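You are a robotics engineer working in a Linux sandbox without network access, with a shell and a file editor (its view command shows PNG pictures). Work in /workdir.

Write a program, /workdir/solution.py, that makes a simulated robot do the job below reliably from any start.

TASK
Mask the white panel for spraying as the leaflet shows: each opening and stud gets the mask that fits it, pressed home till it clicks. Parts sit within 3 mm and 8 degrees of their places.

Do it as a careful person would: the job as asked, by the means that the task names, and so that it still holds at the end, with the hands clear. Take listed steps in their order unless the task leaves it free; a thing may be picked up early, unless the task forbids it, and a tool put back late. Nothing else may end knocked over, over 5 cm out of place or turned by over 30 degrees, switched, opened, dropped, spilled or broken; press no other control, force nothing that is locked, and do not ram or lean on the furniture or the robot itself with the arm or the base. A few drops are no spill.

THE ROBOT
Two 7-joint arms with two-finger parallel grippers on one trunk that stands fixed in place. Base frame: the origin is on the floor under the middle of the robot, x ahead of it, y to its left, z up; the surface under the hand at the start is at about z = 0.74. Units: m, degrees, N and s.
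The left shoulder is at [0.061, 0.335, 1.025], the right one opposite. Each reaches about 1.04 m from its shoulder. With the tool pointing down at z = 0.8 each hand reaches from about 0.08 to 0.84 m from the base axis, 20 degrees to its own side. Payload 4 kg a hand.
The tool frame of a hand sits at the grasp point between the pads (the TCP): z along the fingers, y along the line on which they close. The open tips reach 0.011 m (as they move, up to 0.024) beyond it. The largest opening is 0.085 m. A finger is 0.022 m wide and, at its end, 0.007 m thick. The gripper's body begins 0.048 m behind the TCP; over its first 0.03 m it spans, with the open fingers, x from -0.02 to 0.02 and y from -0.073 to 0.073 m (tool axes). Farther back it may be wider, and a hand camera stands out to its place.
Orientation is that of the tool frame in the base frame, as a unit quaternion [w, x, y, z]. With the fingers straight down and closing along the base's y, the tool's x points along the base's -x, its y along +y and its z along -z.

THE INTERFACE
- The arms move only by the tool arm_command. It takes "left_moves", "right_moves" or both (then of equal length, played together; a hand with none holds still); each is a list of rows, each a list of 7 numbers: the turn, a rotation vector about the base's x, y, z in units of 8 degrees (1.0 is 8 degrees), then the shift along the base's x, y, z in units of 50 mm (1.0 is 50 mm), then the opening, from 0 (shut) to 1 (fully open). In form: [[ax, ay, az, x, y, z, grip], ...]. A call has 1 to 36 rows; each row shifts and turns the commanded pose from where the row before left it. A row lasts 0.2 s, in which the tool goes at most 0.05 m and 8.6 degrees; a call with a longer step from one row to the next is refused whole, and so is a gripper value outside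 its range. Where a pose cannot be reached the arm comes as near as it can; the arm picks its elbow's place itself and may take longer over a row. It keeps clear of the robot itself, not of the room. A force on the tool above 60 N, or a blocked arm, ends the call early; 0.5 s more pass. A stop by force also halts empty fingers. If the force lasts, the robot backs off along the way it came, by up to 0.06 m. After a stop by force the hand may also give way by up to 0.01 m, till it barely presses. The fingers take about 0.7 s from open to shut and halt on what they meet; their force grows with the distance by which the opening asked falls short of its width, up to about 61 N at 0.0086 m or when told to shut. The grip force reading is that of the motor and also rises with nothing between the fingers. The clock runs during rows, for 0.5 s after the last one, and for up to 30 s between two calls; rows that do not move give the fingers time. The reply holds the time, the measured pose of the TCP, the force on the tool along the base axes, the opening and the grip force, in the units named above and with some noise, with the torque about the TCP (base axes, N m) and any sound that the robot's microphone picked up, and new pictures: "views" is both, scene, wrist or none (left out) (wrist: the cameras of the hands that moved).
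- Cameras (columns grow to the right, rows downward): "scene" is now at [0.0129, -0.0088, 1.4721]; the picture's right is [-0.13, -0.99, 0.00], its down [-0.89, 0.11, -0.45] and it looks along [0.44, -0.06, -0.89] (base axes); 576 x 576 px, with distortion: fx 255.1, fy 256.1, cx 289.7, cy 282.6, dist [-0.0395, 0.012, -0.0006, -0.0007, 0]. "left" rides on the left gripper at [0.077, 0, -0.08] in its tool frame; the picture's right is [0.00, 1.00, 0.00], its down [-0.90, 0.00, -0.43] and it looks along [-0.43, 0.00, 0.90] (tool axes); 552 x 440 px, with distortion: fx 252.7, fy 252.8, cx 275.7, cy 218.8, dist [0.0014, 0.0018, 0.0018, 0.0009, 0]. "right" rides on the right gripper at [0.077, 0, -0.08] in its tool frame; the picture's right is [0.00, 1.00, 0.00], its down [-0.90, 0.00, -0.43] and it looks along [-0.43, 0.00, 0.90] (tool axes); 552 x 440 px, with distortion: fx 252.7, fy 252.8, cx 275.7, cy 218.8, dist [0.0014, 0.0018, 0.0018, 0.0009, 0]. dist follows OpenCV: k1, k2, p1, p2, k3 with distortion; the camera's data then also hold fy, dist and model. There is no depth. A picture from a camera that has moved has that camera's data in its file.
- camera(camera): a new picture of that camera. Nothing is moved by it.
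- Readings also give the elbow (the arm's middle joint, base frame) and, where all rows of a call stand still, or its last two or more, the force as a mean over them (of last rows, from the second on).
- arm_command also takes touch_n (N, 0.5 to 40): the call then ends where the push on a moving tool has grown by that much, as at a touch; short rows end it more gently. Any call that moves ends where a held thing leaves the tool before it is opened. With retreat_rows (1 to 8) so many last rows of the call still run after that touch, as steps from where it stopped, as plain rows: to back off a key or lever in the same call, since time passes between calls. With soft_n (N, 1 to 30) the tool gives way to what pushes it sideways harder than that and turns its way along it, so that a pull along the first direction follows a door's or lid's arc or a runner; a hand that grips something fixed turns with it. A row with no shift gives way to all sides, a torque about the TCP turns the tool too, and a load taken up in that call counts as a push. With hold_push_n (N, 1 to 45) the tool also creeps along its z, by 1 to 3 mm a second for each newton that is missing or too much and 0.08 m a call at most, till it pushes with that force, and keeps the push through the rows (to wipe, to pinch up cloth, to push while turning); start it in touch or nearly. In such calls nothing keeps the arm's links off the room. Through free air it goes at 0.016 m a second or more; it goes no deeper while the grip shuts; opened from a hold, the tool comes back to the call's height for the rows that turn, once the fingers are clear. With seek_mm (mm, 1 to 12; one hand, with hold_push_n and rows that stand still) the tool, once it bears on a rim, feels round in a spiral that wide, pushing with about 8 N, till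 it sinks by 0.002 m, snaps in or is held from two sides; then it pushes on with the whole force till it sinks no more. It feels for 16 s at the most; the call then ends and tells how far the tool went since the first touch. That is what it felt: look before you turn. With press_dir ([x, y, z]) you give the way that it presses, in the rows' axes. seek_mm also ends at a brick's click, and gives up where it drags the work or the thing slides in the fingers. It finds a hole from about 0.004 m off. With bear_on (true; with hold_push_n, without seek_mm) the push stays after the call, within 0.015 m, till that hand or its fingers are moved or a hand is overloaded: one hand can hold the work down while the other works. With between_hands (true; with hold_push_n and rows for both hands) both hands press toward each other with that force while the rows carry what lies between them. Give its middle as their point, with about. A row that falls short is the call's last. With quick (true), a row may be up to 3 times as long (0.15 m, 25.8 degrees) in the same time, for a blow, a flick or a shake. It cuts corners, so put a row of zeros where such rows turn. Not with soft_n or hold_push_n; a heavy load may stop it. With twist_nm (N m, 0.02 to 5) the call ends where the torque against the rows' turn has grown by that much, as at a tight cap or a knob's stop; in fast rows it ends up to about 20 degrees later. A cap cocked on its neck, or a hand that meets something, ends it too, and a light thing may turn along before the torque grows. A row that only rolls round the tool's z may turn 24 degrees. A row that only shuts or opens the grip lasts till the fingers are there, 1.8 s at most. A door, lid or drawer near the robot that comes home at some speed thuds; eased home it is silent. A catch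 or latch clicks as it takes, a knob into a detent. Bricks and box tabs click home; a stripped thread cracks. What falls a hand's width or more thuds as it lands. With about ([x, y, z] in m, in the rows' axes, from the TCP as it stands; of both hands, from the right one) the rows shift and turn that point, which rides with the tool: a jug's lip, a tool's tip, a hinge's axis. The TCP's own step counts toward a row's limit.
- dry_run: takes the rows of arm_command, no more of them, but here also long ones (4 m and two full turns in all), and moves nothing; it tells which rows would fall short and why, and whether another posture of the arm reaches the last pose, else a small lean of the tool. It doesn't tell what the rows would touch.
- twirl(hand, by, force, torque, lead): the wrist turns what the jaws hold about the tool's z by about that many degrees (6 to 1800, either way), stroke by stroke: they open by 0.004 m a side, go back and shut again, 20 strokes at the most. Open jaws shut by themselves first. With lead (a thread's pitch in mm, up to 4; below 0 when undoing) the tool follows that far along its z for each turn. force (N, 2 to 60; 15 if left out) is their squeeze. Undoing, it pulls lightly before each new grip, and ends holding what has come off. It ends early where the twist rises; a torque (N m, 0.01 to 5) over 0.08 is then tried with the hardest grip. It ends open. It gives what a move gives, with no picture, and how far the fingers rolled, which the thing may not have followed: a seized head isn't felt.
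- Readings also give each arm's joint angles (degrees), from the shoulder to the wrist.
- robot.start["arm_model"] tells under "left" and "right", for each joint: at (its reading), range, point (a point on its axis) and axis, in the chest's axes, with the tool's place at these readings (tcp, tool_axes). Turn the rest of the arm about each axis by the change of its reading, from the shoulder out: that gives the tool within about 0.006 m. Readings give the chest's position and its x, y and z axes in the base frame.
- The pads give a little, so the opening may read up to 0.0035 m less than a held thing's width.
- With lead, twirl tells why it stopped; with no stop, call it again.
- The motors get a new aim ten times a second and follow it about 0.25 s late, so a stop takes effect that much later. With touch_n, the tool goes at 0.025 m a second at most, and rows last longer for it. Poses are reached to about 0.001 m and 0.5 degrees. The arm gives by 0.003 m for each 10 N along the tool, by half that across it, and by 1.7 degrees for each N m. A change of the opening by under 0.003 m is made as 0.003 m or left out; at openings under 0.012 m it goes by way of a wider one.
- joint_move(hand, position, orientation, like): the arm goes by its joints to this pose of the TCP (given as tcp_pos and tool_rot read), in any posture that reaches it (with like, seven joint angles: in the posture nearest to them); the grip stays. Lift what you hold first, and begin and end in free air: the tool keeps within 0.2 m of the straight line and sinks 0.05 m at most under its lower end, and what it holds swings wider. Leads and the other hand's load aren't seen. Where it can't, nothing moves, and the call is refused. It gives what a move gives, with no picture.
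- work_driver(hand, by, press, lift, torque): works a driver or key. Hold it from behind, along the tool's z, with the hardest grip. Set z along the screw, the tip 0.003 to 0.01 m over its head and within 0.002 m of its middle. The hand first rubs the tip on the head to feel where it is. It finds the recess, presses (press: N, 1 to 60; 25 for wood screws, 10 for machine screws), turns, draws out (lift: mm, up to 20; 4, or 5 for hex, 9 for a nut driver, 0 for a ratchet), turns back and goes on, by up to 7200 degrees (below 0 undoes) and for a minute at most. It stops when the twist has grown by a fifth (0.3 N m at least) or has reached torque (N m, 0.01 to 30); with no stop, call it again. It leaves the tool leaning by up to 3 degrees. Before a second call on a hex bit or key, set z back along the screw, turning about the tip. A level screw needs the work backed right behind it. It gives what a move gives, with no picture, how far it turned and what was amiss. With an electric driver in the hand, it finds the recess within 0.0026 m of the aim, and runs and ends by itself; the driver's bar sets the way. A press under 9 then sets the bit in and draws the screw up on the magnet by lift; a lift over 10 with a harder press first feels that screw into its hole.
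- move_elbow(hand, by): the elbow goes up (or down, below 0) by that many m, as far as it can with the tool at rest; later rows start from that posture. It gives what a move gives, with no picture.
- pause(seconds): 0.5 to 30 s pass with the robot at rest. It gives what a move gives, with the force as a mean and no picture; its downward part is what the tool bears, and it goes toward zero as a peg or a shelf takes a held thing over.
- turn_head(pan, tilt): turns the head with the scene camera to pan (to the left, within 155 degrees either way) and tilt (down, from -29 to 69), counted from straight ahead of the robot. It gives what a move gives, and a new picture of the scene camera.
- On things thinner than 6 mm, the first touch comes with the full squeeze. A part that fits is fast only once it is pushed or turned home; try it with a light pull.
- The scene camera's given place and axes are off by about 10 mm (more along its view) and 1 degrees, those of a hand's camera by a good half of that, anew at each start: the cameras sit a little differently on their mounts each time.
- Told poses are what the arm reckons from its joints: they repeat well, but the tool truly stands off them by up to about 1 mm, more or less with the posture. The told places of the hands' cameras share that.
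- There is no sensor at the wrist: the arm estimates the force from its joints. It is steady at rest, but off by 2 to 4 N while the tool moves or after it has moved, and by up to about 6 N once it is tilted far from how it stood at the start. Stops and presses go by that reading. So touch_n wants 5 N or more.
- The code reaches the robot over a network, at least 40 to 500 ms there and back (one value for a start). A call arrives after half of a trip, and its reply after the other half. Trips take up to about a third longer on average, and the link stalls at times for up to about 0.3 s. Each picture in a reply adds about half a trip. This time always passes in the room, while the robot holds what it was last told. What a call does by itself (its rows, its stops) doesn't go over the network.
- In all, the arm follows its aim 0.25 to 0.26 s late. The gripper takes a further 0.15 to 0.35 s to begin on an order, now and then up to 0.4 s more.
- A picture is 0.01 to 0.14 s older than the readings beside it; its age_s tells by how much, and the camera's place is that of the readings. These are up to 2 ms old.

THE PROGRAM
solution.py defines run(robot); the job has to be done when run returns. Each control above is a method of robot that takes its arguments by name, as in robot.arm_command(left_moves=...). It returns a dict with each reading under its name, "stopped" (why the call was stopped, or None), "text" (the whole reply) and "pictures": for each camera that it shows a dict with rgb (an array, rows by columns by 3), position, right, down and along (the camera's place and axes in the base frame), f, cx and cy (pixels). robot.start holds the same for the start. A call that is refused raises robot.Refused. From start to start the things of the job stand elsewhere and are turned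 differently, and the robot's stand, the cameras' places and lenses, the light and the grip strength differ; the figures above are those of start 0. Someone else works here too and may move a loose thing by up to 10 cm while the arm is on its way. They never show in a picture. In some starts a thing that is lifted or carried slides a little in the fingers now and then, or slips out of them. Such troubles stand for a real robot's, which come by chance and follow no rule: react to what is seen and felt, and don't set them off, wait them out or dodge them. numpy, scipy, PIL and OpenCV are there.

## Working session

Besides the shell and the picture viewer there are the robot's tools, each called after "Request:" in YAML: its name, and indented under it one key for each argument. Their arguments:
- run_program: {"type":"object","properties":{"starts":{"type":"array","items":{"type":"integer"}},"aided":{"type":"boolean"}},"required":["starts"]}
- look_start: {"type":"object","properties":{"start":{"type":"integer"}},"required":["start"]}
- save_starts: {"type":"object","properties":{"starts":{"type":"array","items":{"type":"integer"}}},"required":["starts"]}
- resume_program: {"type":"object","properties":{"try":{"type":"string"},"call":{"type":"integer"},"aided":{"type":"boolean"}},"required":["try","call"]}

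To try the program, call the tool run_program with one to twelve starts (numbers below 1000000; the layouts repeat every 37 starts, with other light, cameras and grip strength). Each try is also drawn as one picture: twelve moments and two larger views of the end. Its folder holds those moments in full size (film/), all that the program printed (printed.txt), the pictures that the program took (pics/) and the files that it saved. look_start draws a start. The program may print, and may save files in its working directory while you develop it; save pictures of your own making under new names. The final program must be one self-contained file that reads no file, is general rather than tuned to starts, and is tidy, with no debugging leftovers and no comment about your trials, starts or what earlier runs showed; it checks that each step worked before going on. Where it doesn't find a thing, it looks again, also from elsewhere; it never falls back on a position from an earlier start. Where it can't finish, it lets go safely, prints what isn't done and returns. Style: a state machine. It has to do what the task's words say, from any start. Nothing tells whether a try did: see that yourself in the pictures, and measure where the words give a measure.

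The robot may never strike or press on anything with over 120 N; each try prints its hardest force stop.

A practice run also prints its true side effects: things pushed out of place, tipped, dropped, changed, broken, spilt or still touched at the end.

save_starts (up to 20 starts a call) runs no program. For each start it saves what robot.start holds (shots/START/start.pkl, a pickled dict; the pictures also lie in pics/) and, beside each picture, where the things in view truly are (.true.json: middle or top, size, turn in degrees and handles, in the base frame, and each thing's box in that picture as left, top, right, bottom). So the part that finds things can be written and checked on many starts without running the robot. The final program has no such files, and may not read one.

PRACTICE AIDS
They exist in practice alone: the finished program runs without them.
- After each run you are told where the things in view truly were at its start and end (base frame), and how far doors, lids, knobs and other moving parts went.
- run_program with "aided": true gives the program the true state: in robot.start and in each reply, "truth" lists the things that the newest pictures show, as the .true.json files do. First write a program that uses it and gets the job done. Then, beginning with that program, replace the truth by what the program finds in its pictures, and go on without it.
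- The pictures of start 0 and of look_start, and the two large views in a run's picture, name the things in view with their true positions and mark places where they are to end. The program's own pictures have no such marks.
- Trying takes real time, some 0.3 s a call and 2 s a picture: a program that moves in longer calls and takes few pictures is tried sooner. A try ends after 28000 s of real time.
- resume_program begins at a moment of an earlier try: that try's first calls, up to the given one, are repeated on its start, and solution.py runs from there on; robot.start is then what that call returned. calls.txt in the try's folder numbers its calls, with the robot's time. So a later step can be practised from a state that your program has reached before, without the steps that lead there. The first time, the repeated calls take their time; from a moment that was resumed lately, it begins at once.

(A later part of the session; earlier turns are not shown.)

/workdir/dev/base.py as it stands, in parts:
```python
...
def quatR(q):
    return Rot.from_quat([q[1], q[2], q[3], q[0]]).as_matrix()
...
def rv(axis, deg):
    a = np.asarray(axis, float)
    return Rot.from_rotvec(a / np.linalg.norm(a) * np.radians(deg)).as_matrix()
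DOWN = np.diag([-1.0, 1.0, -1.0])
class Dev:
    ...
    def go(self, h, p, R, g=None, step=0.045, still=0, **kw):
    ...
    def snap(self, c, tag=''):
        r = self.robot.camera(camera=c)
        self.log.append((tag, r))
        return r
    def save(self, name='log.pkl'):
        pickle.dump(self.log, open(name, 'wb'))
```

```bash
cd /workdir; ls runs/003_start2 runs/003_start2/pics; cut -c1-1500 runs/003_start2/printed.txt | head -70; cat runs/003_start2/calls.txt | cut -c1-200 | head
```

```text
runs/003_start2:
calls.txt
film
film.png
log.pkl
pics
printed.txt
solution.py

runs/003_start2/pics:
000_left.json
000_left.png
000_right.json
000_right.png
000_scene.json
000_scene.png
003_right.json
003_right.png
006_right.json
006_right.png
008_right.json
008_right.png
010_right.json
010_right.png
013_right.json
013_right.png
015_right.json
015_right.png
017_right.json
017_right.png
020_right.json
020_right.png
022_right.json
022_right.png
024_right.json
024_right.png
026_right.json
026_right.png
030_right.json
030_right.png
034_left.json
034_left.png
037_left.json
037_left.png
[{'name': 'window mask', 'centre': [0.397, 0.103, 0.755], 'size': [0.063, 0.035, 0.03], 'yaw': 58.0, 'tilt': 0, 'foot_top_z': [0.74, 0.77]}, {'name': 'slot mask', 'centre': [0.611, 0.196, 0.748], 'size': [0.031, 0.016, 0.03], 'yaw': 74.0, 'tilt': 96, 'foot_top_z': [0.738, 0.757]}, {'name': 'slot mask', 'centre': [0.743, 0.172, 0.748], 'size': [0.031, 0.016, 0.03], 'yaw': -60.0, 'tilt': 96, 'foot_top_z': [0.738, 0.757]}, {'name': 'large masking plug', 'centre': [0.419, -0.273, 0.757], 'size': [0.031, 0.031, 0.033], 'yaw': -31.0, 'tilt': 0, 'foot_top_z': [0.74, 0.773]}, {'name': 'medium masking plug', 'centre': [0.479, -0.07, 0.749], 'size': [0.021, 0.021, 0.033], 'yaw': 41.0, 'tilt': 101, 'foot_top_z':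 [0.736, 0.763]}, {'name': 'medium masking plug', 'centre': [0.404, -0.36, 0.749], 'size': [0.021, 0.021, 0.033], 'yaw': -127.0, 'tilt': 101, 'foot_top_z': [0.735, 0.764]}, {'name': 'masking cap', 'centre': [0.423, -0.112, 0.746], 'size': [0.013, 0.013, 0.024], 'yaw': -151.0, 'tilt': 90, 'foot_top_z': [0.74, 0.753]}, {'name': 'masking cap', 'centre': [0.629, -0.392, 0.746], 'size': [0.013, 0.013, 0.024], 'yaw': -93.0, 'tilt': 90, 'foot_top_z': [0.737, 0.755]}, {'name': 'masking cap', 'centre': [0.562, -0.285, 0.76], 'size': [0.013, 0.013, 0.024], 'yaw': -21.0, 'tilt': 90, 'foot_top_z': [0.754, 0.767]}, {'name': 'small masking plug', 'centre': [0.684, 0.214, 0.747], 'size': [0.014, 0.014, 0.033], 'yaw': 6.0, 'tilt': 92, 'foot_top_z': [0.739, 0.755]}, {'name': 'small masking plug',
['Refused', 'start']
left at [0.4503 0.3507 1.1007] err mm [0.3 0.7 0.7] deg 0.11 [-29.7, 13.4, -34.2, 83.6, 7.4, 85.3, 175.6] t 1.9
time: 1.9
left_tcp_pos: [0.4503, 0.3507, 1.1007]
left_tool_rot: [0.0, 0.0, 1.0, -0.001]
left_contact_force: [1.7, -0.6, -0.9]
left_torque: [0.02, 0.18, 0.03]
left_opening: 0.0852
left_grasp_force: 0.1
left_joint angles: [-29.7, 13.4, -34.2, 83.6, 7.4, 85.3, 175.6]
left_elbow: [0.138, 0.3819, 1.4351]
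right_tcp_pos: [0.4172, -0.1923, 1.0739]
right_tool_rot: [0.0, 0.0, 1.0, 0.001]
right_contact_force: [-0.6, -0.2, -0.3]
right_torque: [0.12, -0.08, 0.0]
right_opening: 0.0852
right_grasp_force: 0.1
right_joint angles: [-23.2, 18.5, -59.9, 88.8, 16.1, 81.9, 142.3]
right_elbow: [0.1749, -0.388, 1.4261]
left joints allow a turn about the tool's z of: [0.0, -360.0]
chest position: [-0.0, 0.0001, 1.0247]
chest axes: [[1.0, 0.0001, 0.0], [-0.0001, 1.0, 0.0], [0.0, 0.0, 1.0]]
head pan, tilt: [-5.9, 54.4]
{'stopped': None, 'time': 1.9, 'left_tcp_pos': [0.4503, 0.3507, 1.1007], 'left_tool_rot': [0.0, 0.0, 1.0, -0.001], 'left_contact_force': [1.7, -0.6, -0.9], 'left_torque': [0.02, 0.18, 0.03], 'left_opening': 0.0852, 'left_grasp_force': 0.1, 'left_joint angles': [-29.7, 13.4, -34.2, 83.6, 7.4, 85.3, 175.6], 'left_elbow': [0.138, 0.3819, 1.4351], 'right_tcp_pos': [0.4172, -0.1923, 1.0739], 'right_tool_rot': [0.0, 0.0, 1.0, 0.001], 'right_contact_force': [-0.6, -0.2, -0.3], 'right_torque': [0.12, -0.08, 0.0], 'right_opening': 0.0852, 'right_grasp_force': 0.1, 'right_joint angles': [-23.2, 18.5, -59.9, 88.8, 16.1, 81.9, 142.3], 'right_elbow': [0.1749, -0.388, 1.4261], "left joints allow a turn about the tool's z of": [0.0, -360.0], 'chest position': [-0.0, 0.0001, 1.0247], 'chest axes': [[1.0, 0.0001, 0.0], [-0.0001, 1.0, 0.0], [0.0, 0.0, 1.0]], 'head pan, tilt': [-5.9, 54.4], 'pictures': {}}
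right at [ 0.6302 -0.1195  1.0173] err mm [0.5 0.5 0.1] deg 0.33 [16.3, 23.9, -23.1, 111.9, 99.5, 36.6, 62.6] t 4.5
taken
{'stopped': None, 'taken': '', 'truth': [{'name': 'window mask', 'centre': [0.397, 0.103, 0.755], 'size': [0.063, 0.035, 0.03], 'yaw': 58.0, 'tilt': 0, 'foot_top_z': [0.74, 0.77]}, {'name': 'slot mask', 'centre': [0.611, 0.196, 0.748], 'size': [0.031, 0.016, 0.03], 'yaw': 74.0, 'tilt': 96, 'foot_top_z': [0.738, 0.757]}, {'name': 'slot mask', 'centre': [0.743, 0.172, 0.748], 'size': [0.031, 0.016, 0.03], 'yaw': -60.0, 'tilt': 96, 'foot_top_z': [0.738, 0.757]}, {'name': 'large masking plug', 'centre': [0.419, -0.273, 0.757], 'size': [0.031, 0.031, 0.033], 'yaw': -31.0, 'tilt': 0, 'foot_top_z': [0.74, 0.773]}, {'name': 'medium masking plug', 'centre': [0.479, -0.07, 0.749], 'size': [0.021, 0.021, 0.033], 'yaw': 41.0, 'tilt': 101, 'foot_top_z': [0.736, 0.763]}, {'name': 'medium masking plug', 'centre': [0.404, -0.36, 0.749], 'size': [0.021, 0.021, 0.033], 'yaw': -127.0, 'tilt': 101, 'foot_top_z': [0.735, 0.764]}, {'name': 'masking cap', 'centre': [0.423, -0.112, 0.746], 'size': [0.013, 0.013, 0.024], 'yaw': -151.0, 'tilt': 90, 'foot_top_z': [0.74, 0.753]}, {'name': 'masking cap', 'centre': [0.629, -0.392, 0.746], 'size': [0.013, 0.013, 0.024], 'yaw': -93.0, 'tilt': 90, 'foot_top_z': [0.737, 0.755]}, {'name': 'masking cap', 'centre': [0.562, -0.285, 0.76], 'size': [0.013, 0.013, 0.024], 'yaw': -21.0, 'tilt': 90, 'foot_top_z': [0.754, 0.767]}, {'name': 'small masking plug', 'centre': [0.684, 0.214, 0.747], 'size': [0.014, 0.014, 0.033], 'yaw': 6.0, 'tilt': 92, 'foot_top_z': [0.739,
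right at [ 0.7701 -0.0407  1.0373] err mm [ 0.4 -0.7  0.1] deg 0.26 [19.0, 40.5, -23.8, 77.8, 81.0, 39.7, 92.6] t 6.2
right at [ 0.769  -0.1998  1.037 ] err mm [-0.7  0.2 -0.2] deg 0.36 [2.2, 32.1, -20.8, 93.1, 90.7, 22.4, 87.1] t 8.1
right at [ 0.7296 -0.0409  0.9564] err mm [-0.1 -0.9 -0.8] deg 0.3 [22.4, 42.7, -20.3, 91.1, 100.2, 39.3, 66.3] t 10.0
right at [ 0.7296 -0.1998  0.9577] err mm [-0.1  0.2  0.5] deg 0.37 [2.9, 35.7, -21.0, 105.3, 122.2, 27.9, 52.8] t 12.0
right at [ 0.6893 -0.0384  0.8768] err mm [-0.4  1.6 -0.4] deg 0.21 [23.3, 48.9, -22.7, 100.0, 115.6, 46.9, 47.0] t 13.9
right at [ 0.6898 -0.2005  0.8775] err mm [ 0.1 -0.5  0.3] deg 0.23 [2.0, 43.8, -24.0, 115.6, 141.2, 42.4, 33.5] t 15.5
right at [ 0.6268 -0.0997  0.9208] err mm [-0.2  0.3  0.8] deg 0.43 [8.0, 51.2, -34.5, 57.3, 26.6, 78.2, 143.3] t 19.2
right at [ 0.6379 -0.1002  0.8396] err mm [ 0.9 -0.2 -0.4] deg 0.43 [8.2, 57.2, -32.5, 60.3, 28.9, 69.9, 141.7] t 20.5
right at [ 0.5155 -0.1003  0.8003] err mm [-1.5 -0.3  0.3] deg 0.34 [7.7, 47.9, -32.1, 91.2, 31.1, 49.7, 128.6] t 22.1
right at [ 0.4873 -0.2996  0.7997] err mm [ 0.3  0.4 -0.3] deg 0.54 [-18.4, 41.3, -33.2, 107.5, 32.6, 41.3, 146.6] t 24.0
right at [ 0.4876 -0.2999  0.8707] err mm [0.6 0.1 0.7] deg 0.57 [-21.6, 34.2, -38.4, 103.9, 27.2, 51.4, 150.2] t 25.3
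right at [ 0.6168 -0.2994  0.8388] err mm [-0.2  0.6 -1.2] deg 0.11 [-15.3, 50.3, -35.2, 77.9, 30.4, 61.4, 155.3] t 26.7
right at [ 0.5266 -0.3003  1.0207] err mm [-0.4 -0.3  0.7] deg 0.16 [-23.3, 29.0, -43.6, 81.2, 20.1, 77.6, 159.0] t 28.6
left at [0.478  0.1002 0.8001] err mm [1.  0.2 0.1] deg 0.0 [11.3, 43.7, -27.4, 98.2, 26.8, 44.7, 128.4] t 31.8
left at [0.4767 0.0995 0.839 ] err mm [-0.3 -0.5 -1. ] deg 0.0 [10.0, 40.2, -29.8, 96.5, 24.7, 50.0, 129.9] t 33.7
left at [0.6569 0.1795 0.8007] err mm [-0.1 -0.5  0.7] deg 0.0 [1.8, 58.1, -27.7, 64.6, 26.2, 63.1, 150.1] t 36.1
1 1.9 s arm_command
2 4.5 s arm_command
3 4.7 s camera
4 6.2 s arm_command
5 6.3 s camera
6 8.1 s arm_command
7 8.3 s camera
8 10.0 s arm_command
9 10.2 s camera
10 12.0 s arm_command
```

View /workdir/runs/003_start2/film.png

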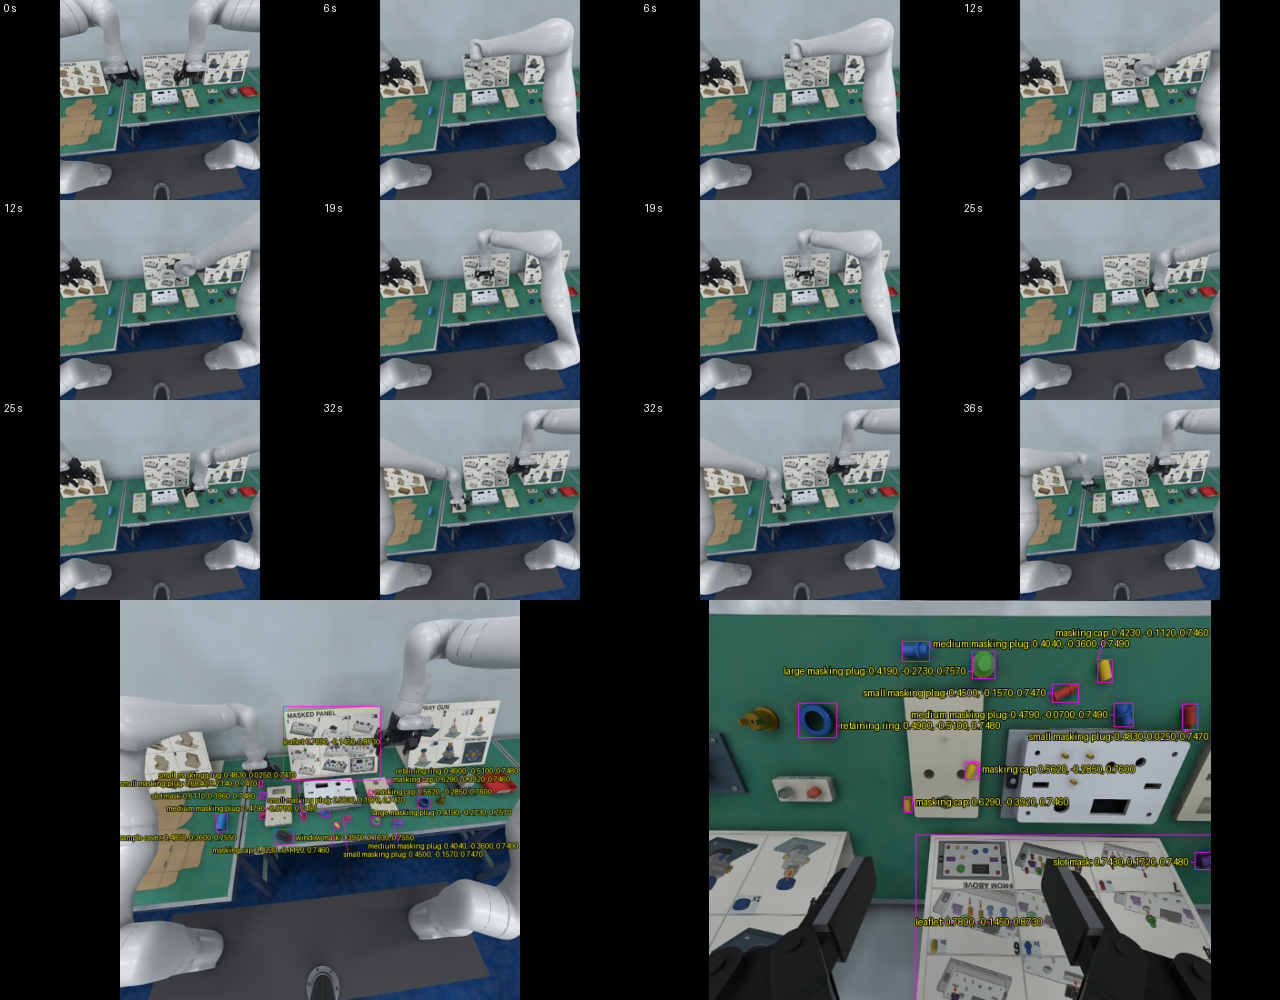

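```bash
cd /workdir; cat > dev/mont.py <<'EOF'
import sys,cv2,numpy as np
def mont(files,out,cols=2,scale=1.0,flip=True,crop=None):
    ims=[]
    for f in files:
        im=cv2.imread(f) if isinstance(f,str) else f
        if crop: im=im[crop[1]:crop[3],crop[0]:crop[2]]
        if flip: im=im[::-1,::-1]
        im=cv2.resize(im,None,fx=scale,fy=scale,interpolation=cv2.INTER_CUBIC)
        if isinstance(f,str): cv2.putText(im,f.split('/')[-1][:-4],(3,14),0,0.5,(0,0,255),1)
        ims.append(im)
    h=max(i.shape[0] for i in ims); w=max(i.shape[1] for i in ims)
    ims=[cv2.copyMakeBorder(i,0,h-i.shape[0],0,w-i.shape[1],0) for i in ims]
    while len(ims)%cols: ims.append(np.zeros_like(ims[0]))
    cv2.imwrite(out,np.vstack([np.hstack(ims[i:i+cols]) for i in range(0,len(ims),cols)]))
if __name__=='__main__':
    out,cols,scale,flip=sys.argv[1],int(sys.argv[2]),float(sys.argv[3]),int(sys.argv[4])
    mont(sys.argv[5:],out,cols,scale,flip)
EOF
P=runs/003_start2/pics; python3 dev/mont.py pics/m2.png 2 1.4 1 $P/006_right.png $P/008_right.png $P/010_right.png $P/013_right.png $P/015_right.png $P/017_right.png
python3 dev/mont.py pics/m3.png 2 1.4 1 $P/022_right.png $P/024_right.png $P/026_right.png $P/030_right.png $P/034_left.png $P/037_left.png
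```

```text
(no output)
```

View /workdir/pics/m2.png

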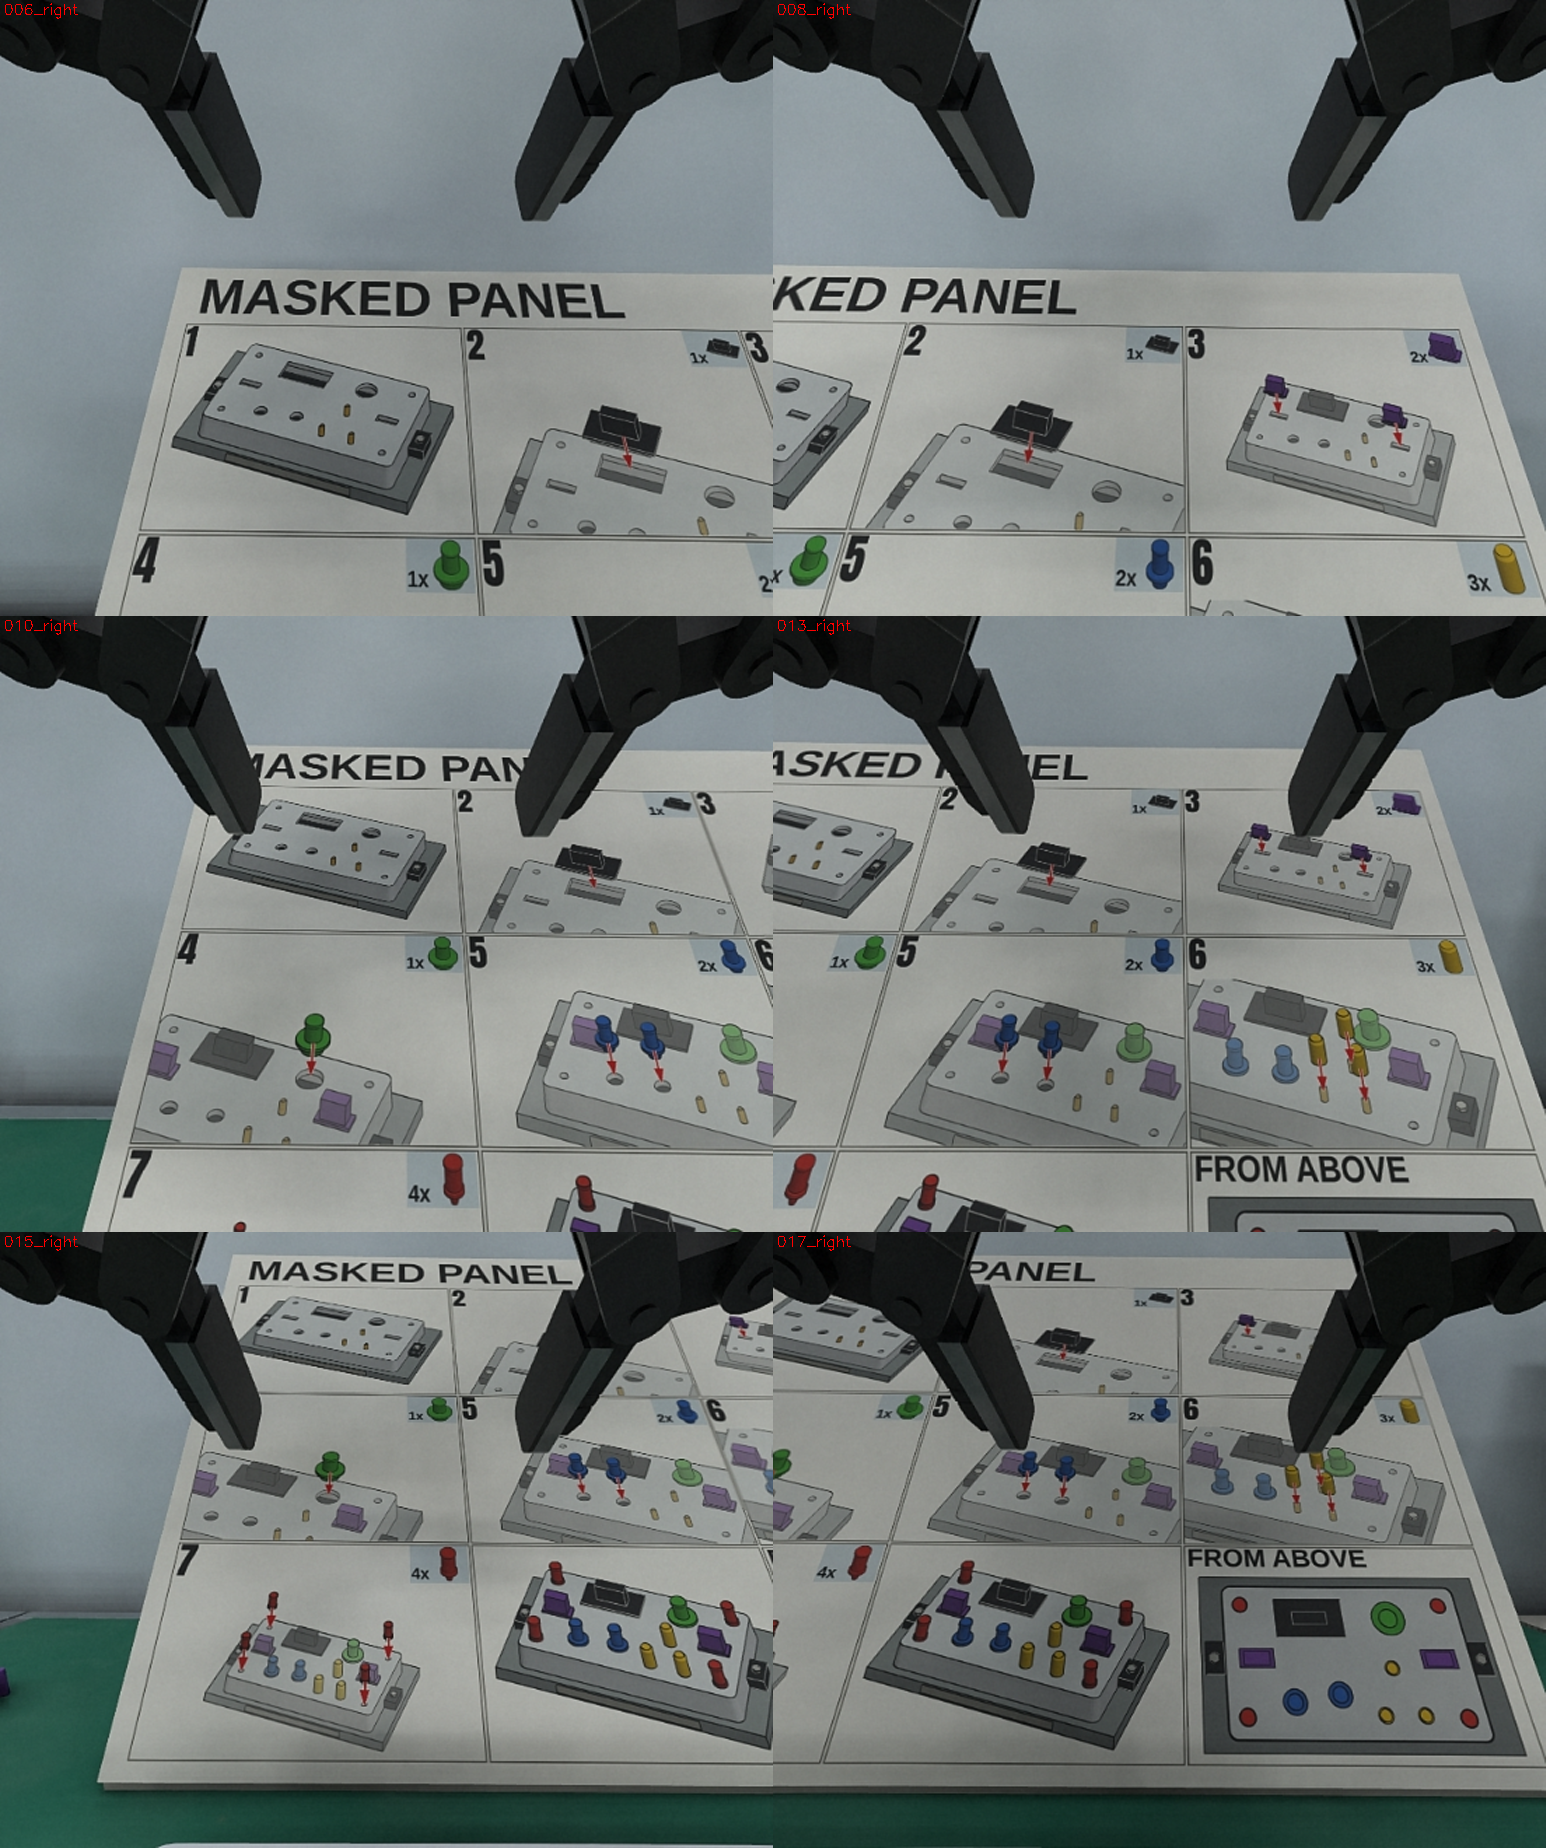

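View /workdir/pics/m3.png

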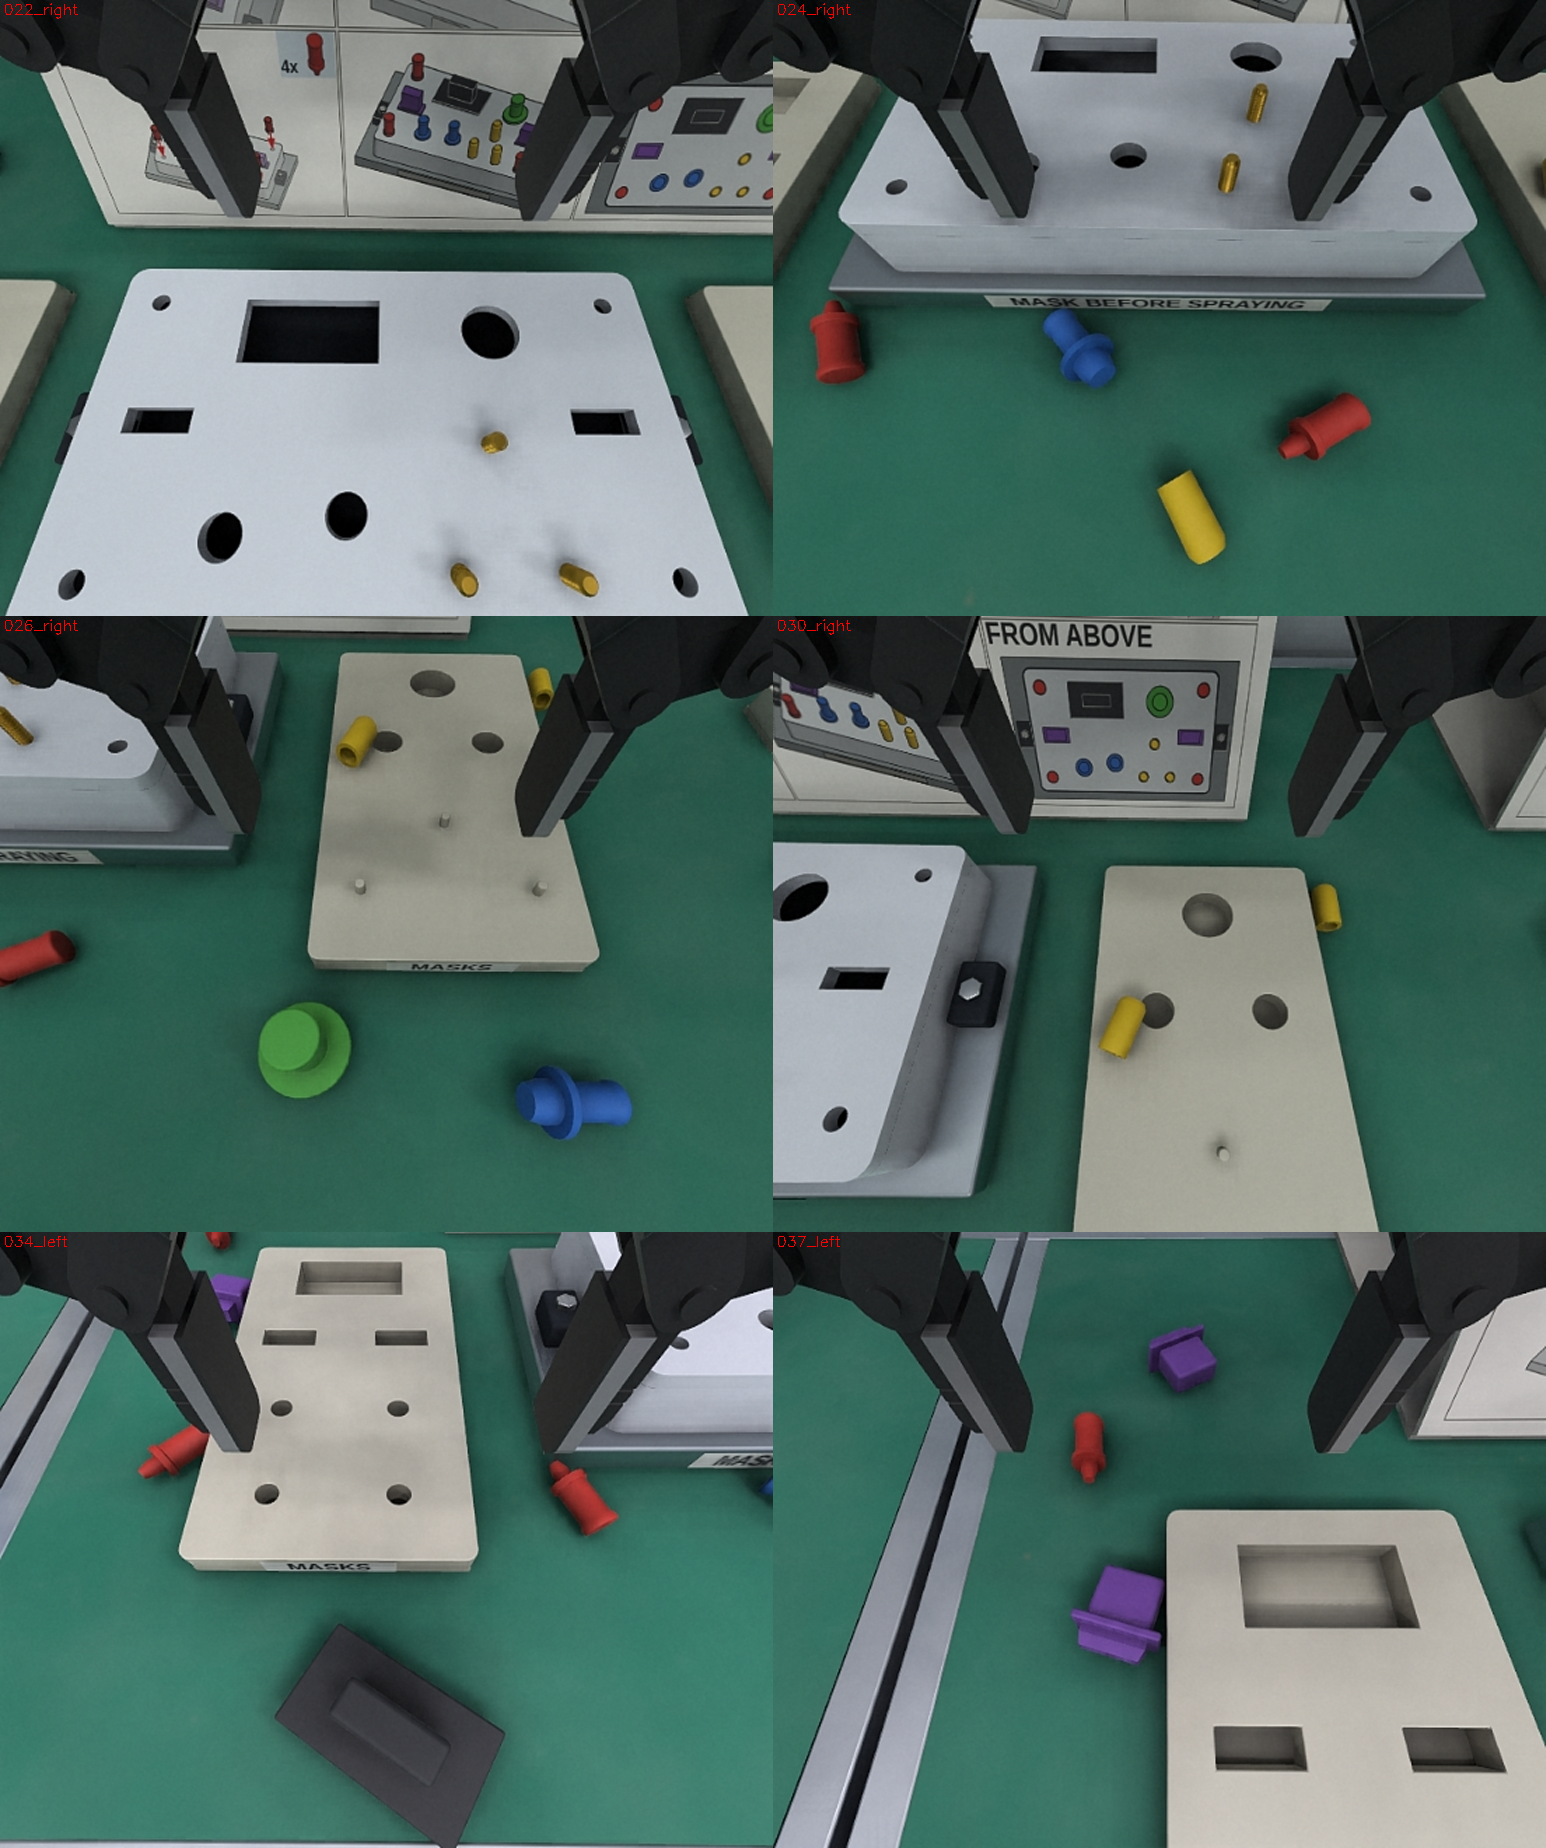

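```bash
cd /workdir; cat dev/base.py > solution.py; cat >> solution.py <<'EOF'

def look(d, h, target, dist, yaw, tilt, tag, roll=0):
    R = rv([0, 0, 1], yaw) @ rv([0, 1, 0], tilt) @ rv([1, 0, 0], roll) @ DOWN
    c = np.array(target) - dist * (R @ np.array([-0.1, 0, 1.0]))
    p = c - R @ np.array([0.077, 0, -0.08])
    d.go(h, p, R)
    r0 = d.r
    r = d.snap(h, tag)
    r['read'] = {k: v for k, v in r0.items() if k not in ('pictures', 'truth')}

def run(robot):
    d = Dev(robot)
    P = [0.575, -0.105, 0.785]
    for h, o, s in (('right', 'left', 1), ('left', 'right', -1)):
        d.go(o, [0.42, 0.42 * s, 1.08], DOWN)
        for yaw, tilt, dist, roll in ((0, 0, 0.24, 0), (0, 15, 0.18, 0), (0, -25, 0.2, 0), (45 * s, 0, 0.2, 0), (90 * s, 0, 0.22, 0), (90 * s, -25, 0.2, 0), (90*s, 20, 0.2, 0), (135 * s, 0, 0.22, 0), (45*s, -20, 0.25, 0), (-20 * s, 0, 0.3, 0), (0, 0, 0.2, 20), (0, 0, 0.2, -20)):
            if h == 'left' and yaw * s > 0: yaw = -yaw * 0 + yaw
            look(d, h, P, dist, yaw, tilt, 'panel', roll)
    d.go('left', [0.42, 0.42, 1.08], DOWN)
    d.go('right', [0.45, -0.3, 1.0], DOWN)
    for T in ([0.56, -0.33, 0.754], [0.41, -0.32, 0.75], [0.45, -0.12, 0.75]):
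        for yaw, tilt, dist in ((0, 10, 0.17), (70, -20, 0.17), (0, -25, 0.18)):
            look(d, 'right', T, dist, yaw, tilt, 'parts')
    look(d, 'right', [0.75, -0.38, 0.8], 0.3, 60, -30, 'leaf')
    look(d, 'right', [0.75, -0.38, 0.8], 0.3, 10, -30, 'leaf')
    d.go('right', [0.45, -0.35, 1.05], DOWN)
    for T in ([0.58, 0.13, 0.754], [0.40, 0.10, 0.75], [0.66, 0.2, 0.75]):
        for yaw, tilt, dist in ((0, 10, 0.17), (-70, -20, 0.17), (0, -25, 0.18)):
            look(d, 'left', T, dist, yaw, tilt, 'parts')
    look(d, 'left', [0.75, 0.08, 0.8], 0.3, -60, -30, 'leaf')
    look(d, 'left', [0.75, 0.08, 0.8], 0.3, -10, -30, 'leaf')
    d.save()
EOF
```

```text
(no output)
```

Request:
run_program:
  starts: [2]

```text
start 2: the program ran to its end; ended at 120 s after 97 calls; force stops 0; side effects: none; picture: runs/004_start2/film.png
truly, at the start (base frame, m): window mask middle [0.397, 0.103, 0.755], turned 58.0 degrees; slot mask middle [0.611, 0.196, 0.748], turned 74.0 degrees; slot mask middle [0.743, 0.172, 0.748], turned -60.0 degrees; large masking plug middle [0.419, -0.273, 0.757], turned -31.0 degrees; medium masking plug middle [0.479, -0.07, 0.749], turned 41.0 degrees; medium masking plug middle [0.404, -0.36, 0.749], turned -127.0 degrees; masking cap middle [0.423, -0.112, 0.746], turned -151.0 degrees; masking cap middle [0.629, -0.392, 0.746], turned -93.0 degrees; masking cap middle [0.562, -0.285, 0.76], turned -21.0 degrees; small masking plug middle [0.684, 0.214, 0.747], turned 6.0 degrees; small masking plug middle [0.45, -0.157, 0.747], turned -63.0 degrees; small masking plug middle [0.503, 0.197, 0.747], turned -42.0 degrees; small masking plug middle [0.483, 0.025, 0.747], turned 126.0 degrees; sample cover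 middle [0.485, 0.36, 0.755], turned 0.0 degrees; leaflet middle [0.789, -0.145, 0.873], turned -90.0 degrees
truly, at the end (base frame, m): window mask middle [0.397, 0.103, 0.755], turned 58.0 degrees; slot mask middle [0.611, 0.196, 0.748], turned 74.0 degrees; slot mask middle [0.743, 0.172, 0.748], turned -60.0 degrees; large masking plug middle [0.419, -0.273, 0.757], turned -31.0 degrees; medium masking plug middle [0.479, -0.07, 0.749], turned 41.0 degrees; medium masking plug middle [0.404, -0.36, 0.749], turned -127.0 degrees; masking cap middle [0.423, -0.112, 0.746], turned -151.0 degrees; masking cap middle [0.629, -0.392, 0.746], turned -93.0 degrees; masking cap middle [0.562, -0.285, 0.76], turned -21.0 degrees; small masking plug middle [0.684, 0.214, 0.747], turned 6.0 degrees; small masking plug middle [0.45, -0.157, 0.747], turned -63.0 degrees; small masking plug middle [0.503, 0.197, 0.747], turned -42.0 degrees; small masking plug middle [0.483, 0.025, 0.747], turned 126.0 degrees; leaflet middle [0.789, -0.145, 0.873], turned -90.0 degrees; retaining ring middle [0.49, -0.51, 0.748], turned 90.0 degrees; clogged nozzle middle [0.6, -0.537, 0.762], turned 90.0 degrees
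truly, parts that move: brown mailer right inner wall turns from 90 (shut) to 0 (open) degrees: 0 at the start, 0 to 0 on the way, 0 at the end; brown mailer right wall top turns from 90 (shut) to 0 (open) degrees: 0 at the start, 0 to 0 on the way, 0 at the end
8  0.8692] err mm [ 0.1  0.2 -0.4] deg 0.26 [-42.1, 86.3, -109.3, 114.3, 102.4, 97.8, 110.7] t 66.3
right at [ 0.4847 -0.3192  0.8279] err mm [-0.   0.8 -0.3] deg 0.29 [-37.2, 79.7, -94.9, 96.1, 70.7, 98.8, 119.5] t 68.2
right at [ 0.4184 -0.2969  0.8547] err mm [-0.4 -1.  -0.4] deg 0.33 [-51.3, 93.3, -118.5, 124.0, 77.8, 95.7, 175.4] t 71.1
right at [ 0.4212 -0.3204  0.8653] err mm [-0.  -0.4 -0.3] deg 0.41 [-45.5, 76.1, -110.0, 140.6, 90.9, 94.9, 83.1] t 73.8
right at [ 0.5246 -0.1199  0.8277] err mm [-0.1  0.1 -0.5] deg 0.65 [-9.6, 81.6, -94.4, 77.4, 72.9, 99.7, 110.4] t 75.9
right at [ 0.4587 -0.096   0.8554] err mm [-0.1 -0.1  0.3] deg 0.41 [-22.0, 85.8, -107.6, 113.4, 86.5, 85.6, 157.2] t 78.7
right at [ 0.4622 -0.1199  0.865 ] err mm [ 1.   0.1 -0.6] deg 0.42 [-9.7, 73.5, -98.0, 121.3, 94.9, 97.4, 68.4] t 81.4
right at [ 0.6378 -0.3434  0.9683] err mm [-77.6  96.6 -45.7] deg 18.5 [-40.4, 89.9, -130.8, 88.2, 93.8, 102.3, 175.3] t 85.3
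right at [ 0.6823 -0.3922  1.0148] err mm [ 0.5 -0.2  0.8] deg 0.15 [-42.4, 78.2, -120.4, 84.4, 97.7, 96.2, 147.7] t 87.0
right at [ 0.4493 -0.351   1.0501] err mm [-0.7 -1.   0.1] deg 0.47 [-51.1, 50.8, -105.1, 91.2, 49.6, 100.6, 130.3] t 89.1
left at [0.6556 0.1312 0.8335] err mm [0.9 1.2 1.3] deg 0.41 [1.2, 75.7, -71.7, 40.3, 60.8, 97.2, 140.7] t 92.5
left at [0.5933 0.1082 0.8564] err mm [ 4.5  2.3 -2.7] deg 5.35 [-17.1, 91.0, -112.8, 87.3, 92.5, 94.5, 175.4] t 96.6
left at [0.5918 0.1287 0.8699] err mm [ 0.6 -1.3  0.3] deg 0.54 [-13.6, 80.5, -100.2, 101.5, 103.9, 96.9, 93.4] t 99.2
left at [0.4742 0.1003 0.8289] err mm [-0.5  0.3  0.7] deg 0.42 [-8.6, 82.4, -96.9, 86.5, 72.6, 99.3, 100.0] t 101.3
left at [0.4093 0.0771 0.8554] err mm [0.5 1.2 0.3] deg 0.23 [-17.2, 85.7, -109.4, 120.3, 87.5, 88.0, 145.6] t 104.2
left at [0.4114 0.0987 0.8643] err mm [ 0.2 -1.3 -1.3] deg 0.23 [-2.7, 69.6, -96.0, 125.3, 90.8, 96.6, 57.3] t 106.8
left at [0.7259 0.1986 0.8286] err mm [-8.8 -1.4  0.4] deg 1.11 [9.0, 82.4, -88.6, 5.5, 85.7, 106.1, 165.4] t 110.4
left at [0.6912 0.1859 0.8439] err mm [ 22.4  10.  -11.2] deg 30.21 [-13.9, 88.2, -110.2, 60.3, 94.7, 99.6, 175.4] t 113.1
left at [0.6719 0.1998 0.866 ] err mm [ 0.7 -0.2  0.4] deg 0.27 [-19.8, 88.1, -107.8, 91.5, 111.6, 98.6, 113.1] t 115.2
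left at [0.7067 0.1523 0.9854] err mm [ -8.7  12.3 -28.6] deg 11.72 [-19.0, 81.9, -119.9, 70.8, 94.3, 91.8, 175.6] t 117.5
left at [0.6807 0.0919 1.0141] err mm [-1.1 -0.1  0.1] deg 0.4 [-7.6, 73.6, -111.2, 77.2, 104.9, 98.6, 122.4] t 119.5
```

```bash
cd /workdir; head -30 runs/004_start2/printed.txt | cut -c1-160; python3 - <<'EOF'
import pickle,sys
sys.path.insert(0,'dev')
from mont import mont
import numpy as np
L=pickle.load(open('runs/004_start2/log.pkl','rb'))
print(len(L))
ims=[list(r['pictures'].values())[0]['rgb'][...,::-1].copy() for t,r in L]
mont(ims[:24],'pics/m1.png',6,0.5,False)
mont(ims[24:],'pics/m2.png',6,0.5,False)
from base import *
for t,r in L[:24:3]:
    h,p=list(r['pictures'].items())[0]
    R=quatR(r['read'][h+'_tool_rot']); t0=np.array(r['read'][h+'_tcp_pos'])
    C=np.array([p['right'],p['down'],p['along']]).T
    print(h,np.round(R.T@(np.array(p['position'])-t0)*1000,1),np.round(R.T@C,4).tolist(),p['age_s'])
EOF
```

```text
left at [0.4195 0.4202 1.0802] err mm [-0.5  0.2  0.2] deg 0.28 [-64.5, 18.9, -67.9, 89.8, 17.4, 83.1, 175.6] t 2.6
right at [ 0.6278 -0.1039  0.9444] err mm [-0.2  1.1 -0.6] deg 0.23 [4.7, 53.0, -45.4, 54.0, 34.7, 84.4, 140.0] t 4.5
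right at [ 0.6578 -0.1047  0.8666] err mm [-0.1  0.3  0.3] deg 0.29 [14.0, 74.3, -41.7, 16.0, 33.8, 107.0, 154.3] t 6.3
right at [ 0.576  -0.1063  0.9181] err mm [ 0.1 -1.3  0.3] deg 0.24 [6.3, 33.3, -35.6, 99.5, 52.6, 41.9, 109.1] t 8.7
right at [ 0.6151 -0.0646  0.9048] err mm [-0.2  0.1 -0.2] deg 0.29 [5.1, 59.2, -56.7, 56.7, 46.0, 83.7, 175.4] t 11.1
right at [ 0.6023 -0.0613  0.9108] err mm [ 27.3 -11.3 -14.2] deg 30.92 [3.9, 82.3, -113.4, 59.3, 95.3, 114.0, 175.3] t 13.2
right at [ 0.6017 -0.0636  0.9103] err mm [26.7 40.5 -7.5] deg 38.95 [3.2, 82.5, -113.6, 60.3, 95.0, 113.7, 175.4] t 14.3
right at [ 0.6017 -0.0636  0.9105] err mm [ 26.7 -53.2  32.2] deg 36.76 [3.2, 82.5, -113.6, 60.3, 95.0, 113.8, 175.5] t 15.4
right at [ 0.6017 -0.0636  0.9104] err mm [ 65.6   2.5 -14.6] deg 75.67 [3.2, 82.5, -113.6, 60.3, 95.0, 113.8, 175.5] t 16.4
right at [ 0.5678 -0.1119  0.9624] err mm [-0.6 -0.3 -0.1] deg 0.1 [-17.8, 77.3, -114.5, 92.1, 86.7, 96.6, 148.0] t 18.1
right at [ 0.6193 -0.1209  1.0047] err mm [ 0.1  0.2 -0.3] deg 0.18 [-2.2, 62.3, -87.1, 50.2, 66.4, 105.1, 109.7] t 20.8
right at [ 0.6321 -0.1464  0.8978] err mm [ 0.1 -0.4  0. ] deg 0.17 [-21.2, 76.8, -96.0, 69.6, 66.6, 84.8, 129.6] t 22.6
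right at [ 0.6322 -0.0634  0.8978] err mm [0.2 0.6 0. ] deg 0.26 [19.8, 72.5, -71.5, 33.6, 78.4, 110.1, 131.2] t 24.8
right at [ 0.4197 -0.4204  1.0799] err mm [-0.3 -0.4 -0.1] deg 0.28 [-64.4, 46.9, -106.8, 89.5, 45.5, 102.5, 143.2] t 28.2
left at [ 0.6197 -0.0866  0.9482] err mm [-8.3 18.4  3.2] deg 0.11 [36.5, 71.8, -40.5, 1.1, 40.3, 107.3, 142.8] t 32.3
left at [ 0.6195 -0.0865  0.9461] err mm [-38.4  18.5  79.8] deg 14.89 [36.4, 71.9, -40.5, 1.3, 40.2, 107.1, 142.7] t 33.3
left at [ 0.5768 -0.1044  0.9171] err mm [ 0.9  0.6 -0.7] deg 0.12 [32.4, 48.8, -33.2, 68.7, 52.0, 61.3, 103.6] t 35.5
left at [ 0.6103 -0.1405  0.9069] err mm [-5.   4.8  1.9] deg 5.71 [38.7, 74.4, -62.6, 6.8, 62.2, 99.5, 175.4] t 38.3
left at [ 0.6093 -0.1406  0.9073] err mm [ 34.3  19.4 -17.7] deg 48.98 [38.2, 74.9, -74.3, 7.8, 73.5, 100.0, 175.3] t 39.6
left at [ 0.5938 -0.1243  0.9115] err mm [ 18.8 -18.4  -6.3] deg 29.83 [18.6, 80.6, -108.6, 48.1, 94.8, 97.2, 175.0] t 42.0
left at [ 0.5938 -0.1242  0.9115] err mm [18.8 75.4 33.2] deg 42.77 [18.7, 80.6, -108.5, 48.0, 94.8, 97.2, 175.0] t 43.0
left at [ 0.5938 -0.1242  0.9114] err mm [ 57.7  19.7 -13.6] deg 73.55 [18.7, 80.6, -108.5, 48.0, 94.8, 97.2, 175.0] t 44.1
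left at [ 0.568  -0.0985  0.9633] err mm [-0.4 -0.1  0.8] deg 0.47 [11.4, 77.5, -110.8, 69.1, 97.5, 97.3, 144.6] t 45.8
left at [ 0.6112 -0.0891  0.9986] err mm [-8.  -0.2 -6.4] deg 8.47 [37.7, 68.5, -99.4, 2.1, 99.5, 109.3, 128.3] t 48.9
left at [ 0.6109 -0.0895  0.9948] err mm [-21.1  56.5  97. ] deg 23.86 [37.7, 68.8, -99.2, 2.7, 99.5, 109.3, 128.4] t 50.5
left at [ 0.6328 -0.0641  0.8976] err mm [ 0.8 -0.1 -0.2] deg 0.18 [7.9, 84.5, -112.6, 50.5, 89.8, 93.8, 120.2] t 52.7
left at [0.4189 0.4201 1.0796] err mm [-1.1  0.1 -0.4] deg 0.58 [-64.5, 47.2, -107.4, 89.9, 45.7, 102.5, 142.2] t 56.4
right at [ 0.4499 -0.3004  1.    ] err mm [-0.1 -0.4  0. ] deg 0.26 [-45.1, 47.2, -94.5, 97.6, 47.3, 88.2, 126.6] t 57.9
right at [ 0.6354 -0.33    0.833 ] err mm [0.7 0.  0.8] deg 0.12 [-23.4, 72.9, -73.9, 58.4, 61.6, 94.4, 148.3] t 60.5
right at [ 0.5877 -0.3129  0.8507] err mm [18.9 -7.  -8.4] deg 23.24 [-34.6, 95.9, -121.0, 89.7, 93.7, 109.3, 175.1] t 63.3
46
right [ 76.    0.3 -78.9] [[0.0009, -0.9012, -0.4334], [1.0, 0.0012, -0.0002], [0.0007, -0.4334, 0.9012]] 0.099
right [ 75.6  -0.1 -79.9] [[0.0003, -0.9029, -0.4298], [1.0, 0.0011, -0.0014], [0.0018, -0.4298, 0.9029]] 0.112
right [ 75.6  -0.9 -80.1] [[0.0024, -0.903, -0.4299], [1.0, 0.0027, -0.0002], [0.0015, -0.4299, 0.9028]] 0.114
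right [ 76.2   1.6 -79.6] [[0.0001, -0.9025, -0.4308], [1.0, 0.0004, -0.0006], [0.0008, -0.4307, 0.9024]] 0.116
left [ 77.9  -0.2 -79.1] [[0.001, -0.9019, -0.432], [1.0, 0.0006, 0.0008], [-0.0004, -0.432, 0.9019]] 0.119
left [ 77.8  -1.  -79. ] [[0.0023, -0.9015, -0.4327], [1.0, 0.0019, 0.0015], [-0.0004, -0.4327, 0.9016]] 0.095
left [ 77.3  -1.2 -79. ] [[0.0005, -0.9023, -0.4313], [1.0, -0.0003, 0.0016], [-0.0016, -0.4313, 0.9022]] 0.1
left [ 78.   -0.  -79.1] [[0.0016, -0.9016, -0.4326], [1.0, 0.0017, 0.0001], [0.0006, -0.4326, 0.9017]] 0.126
```

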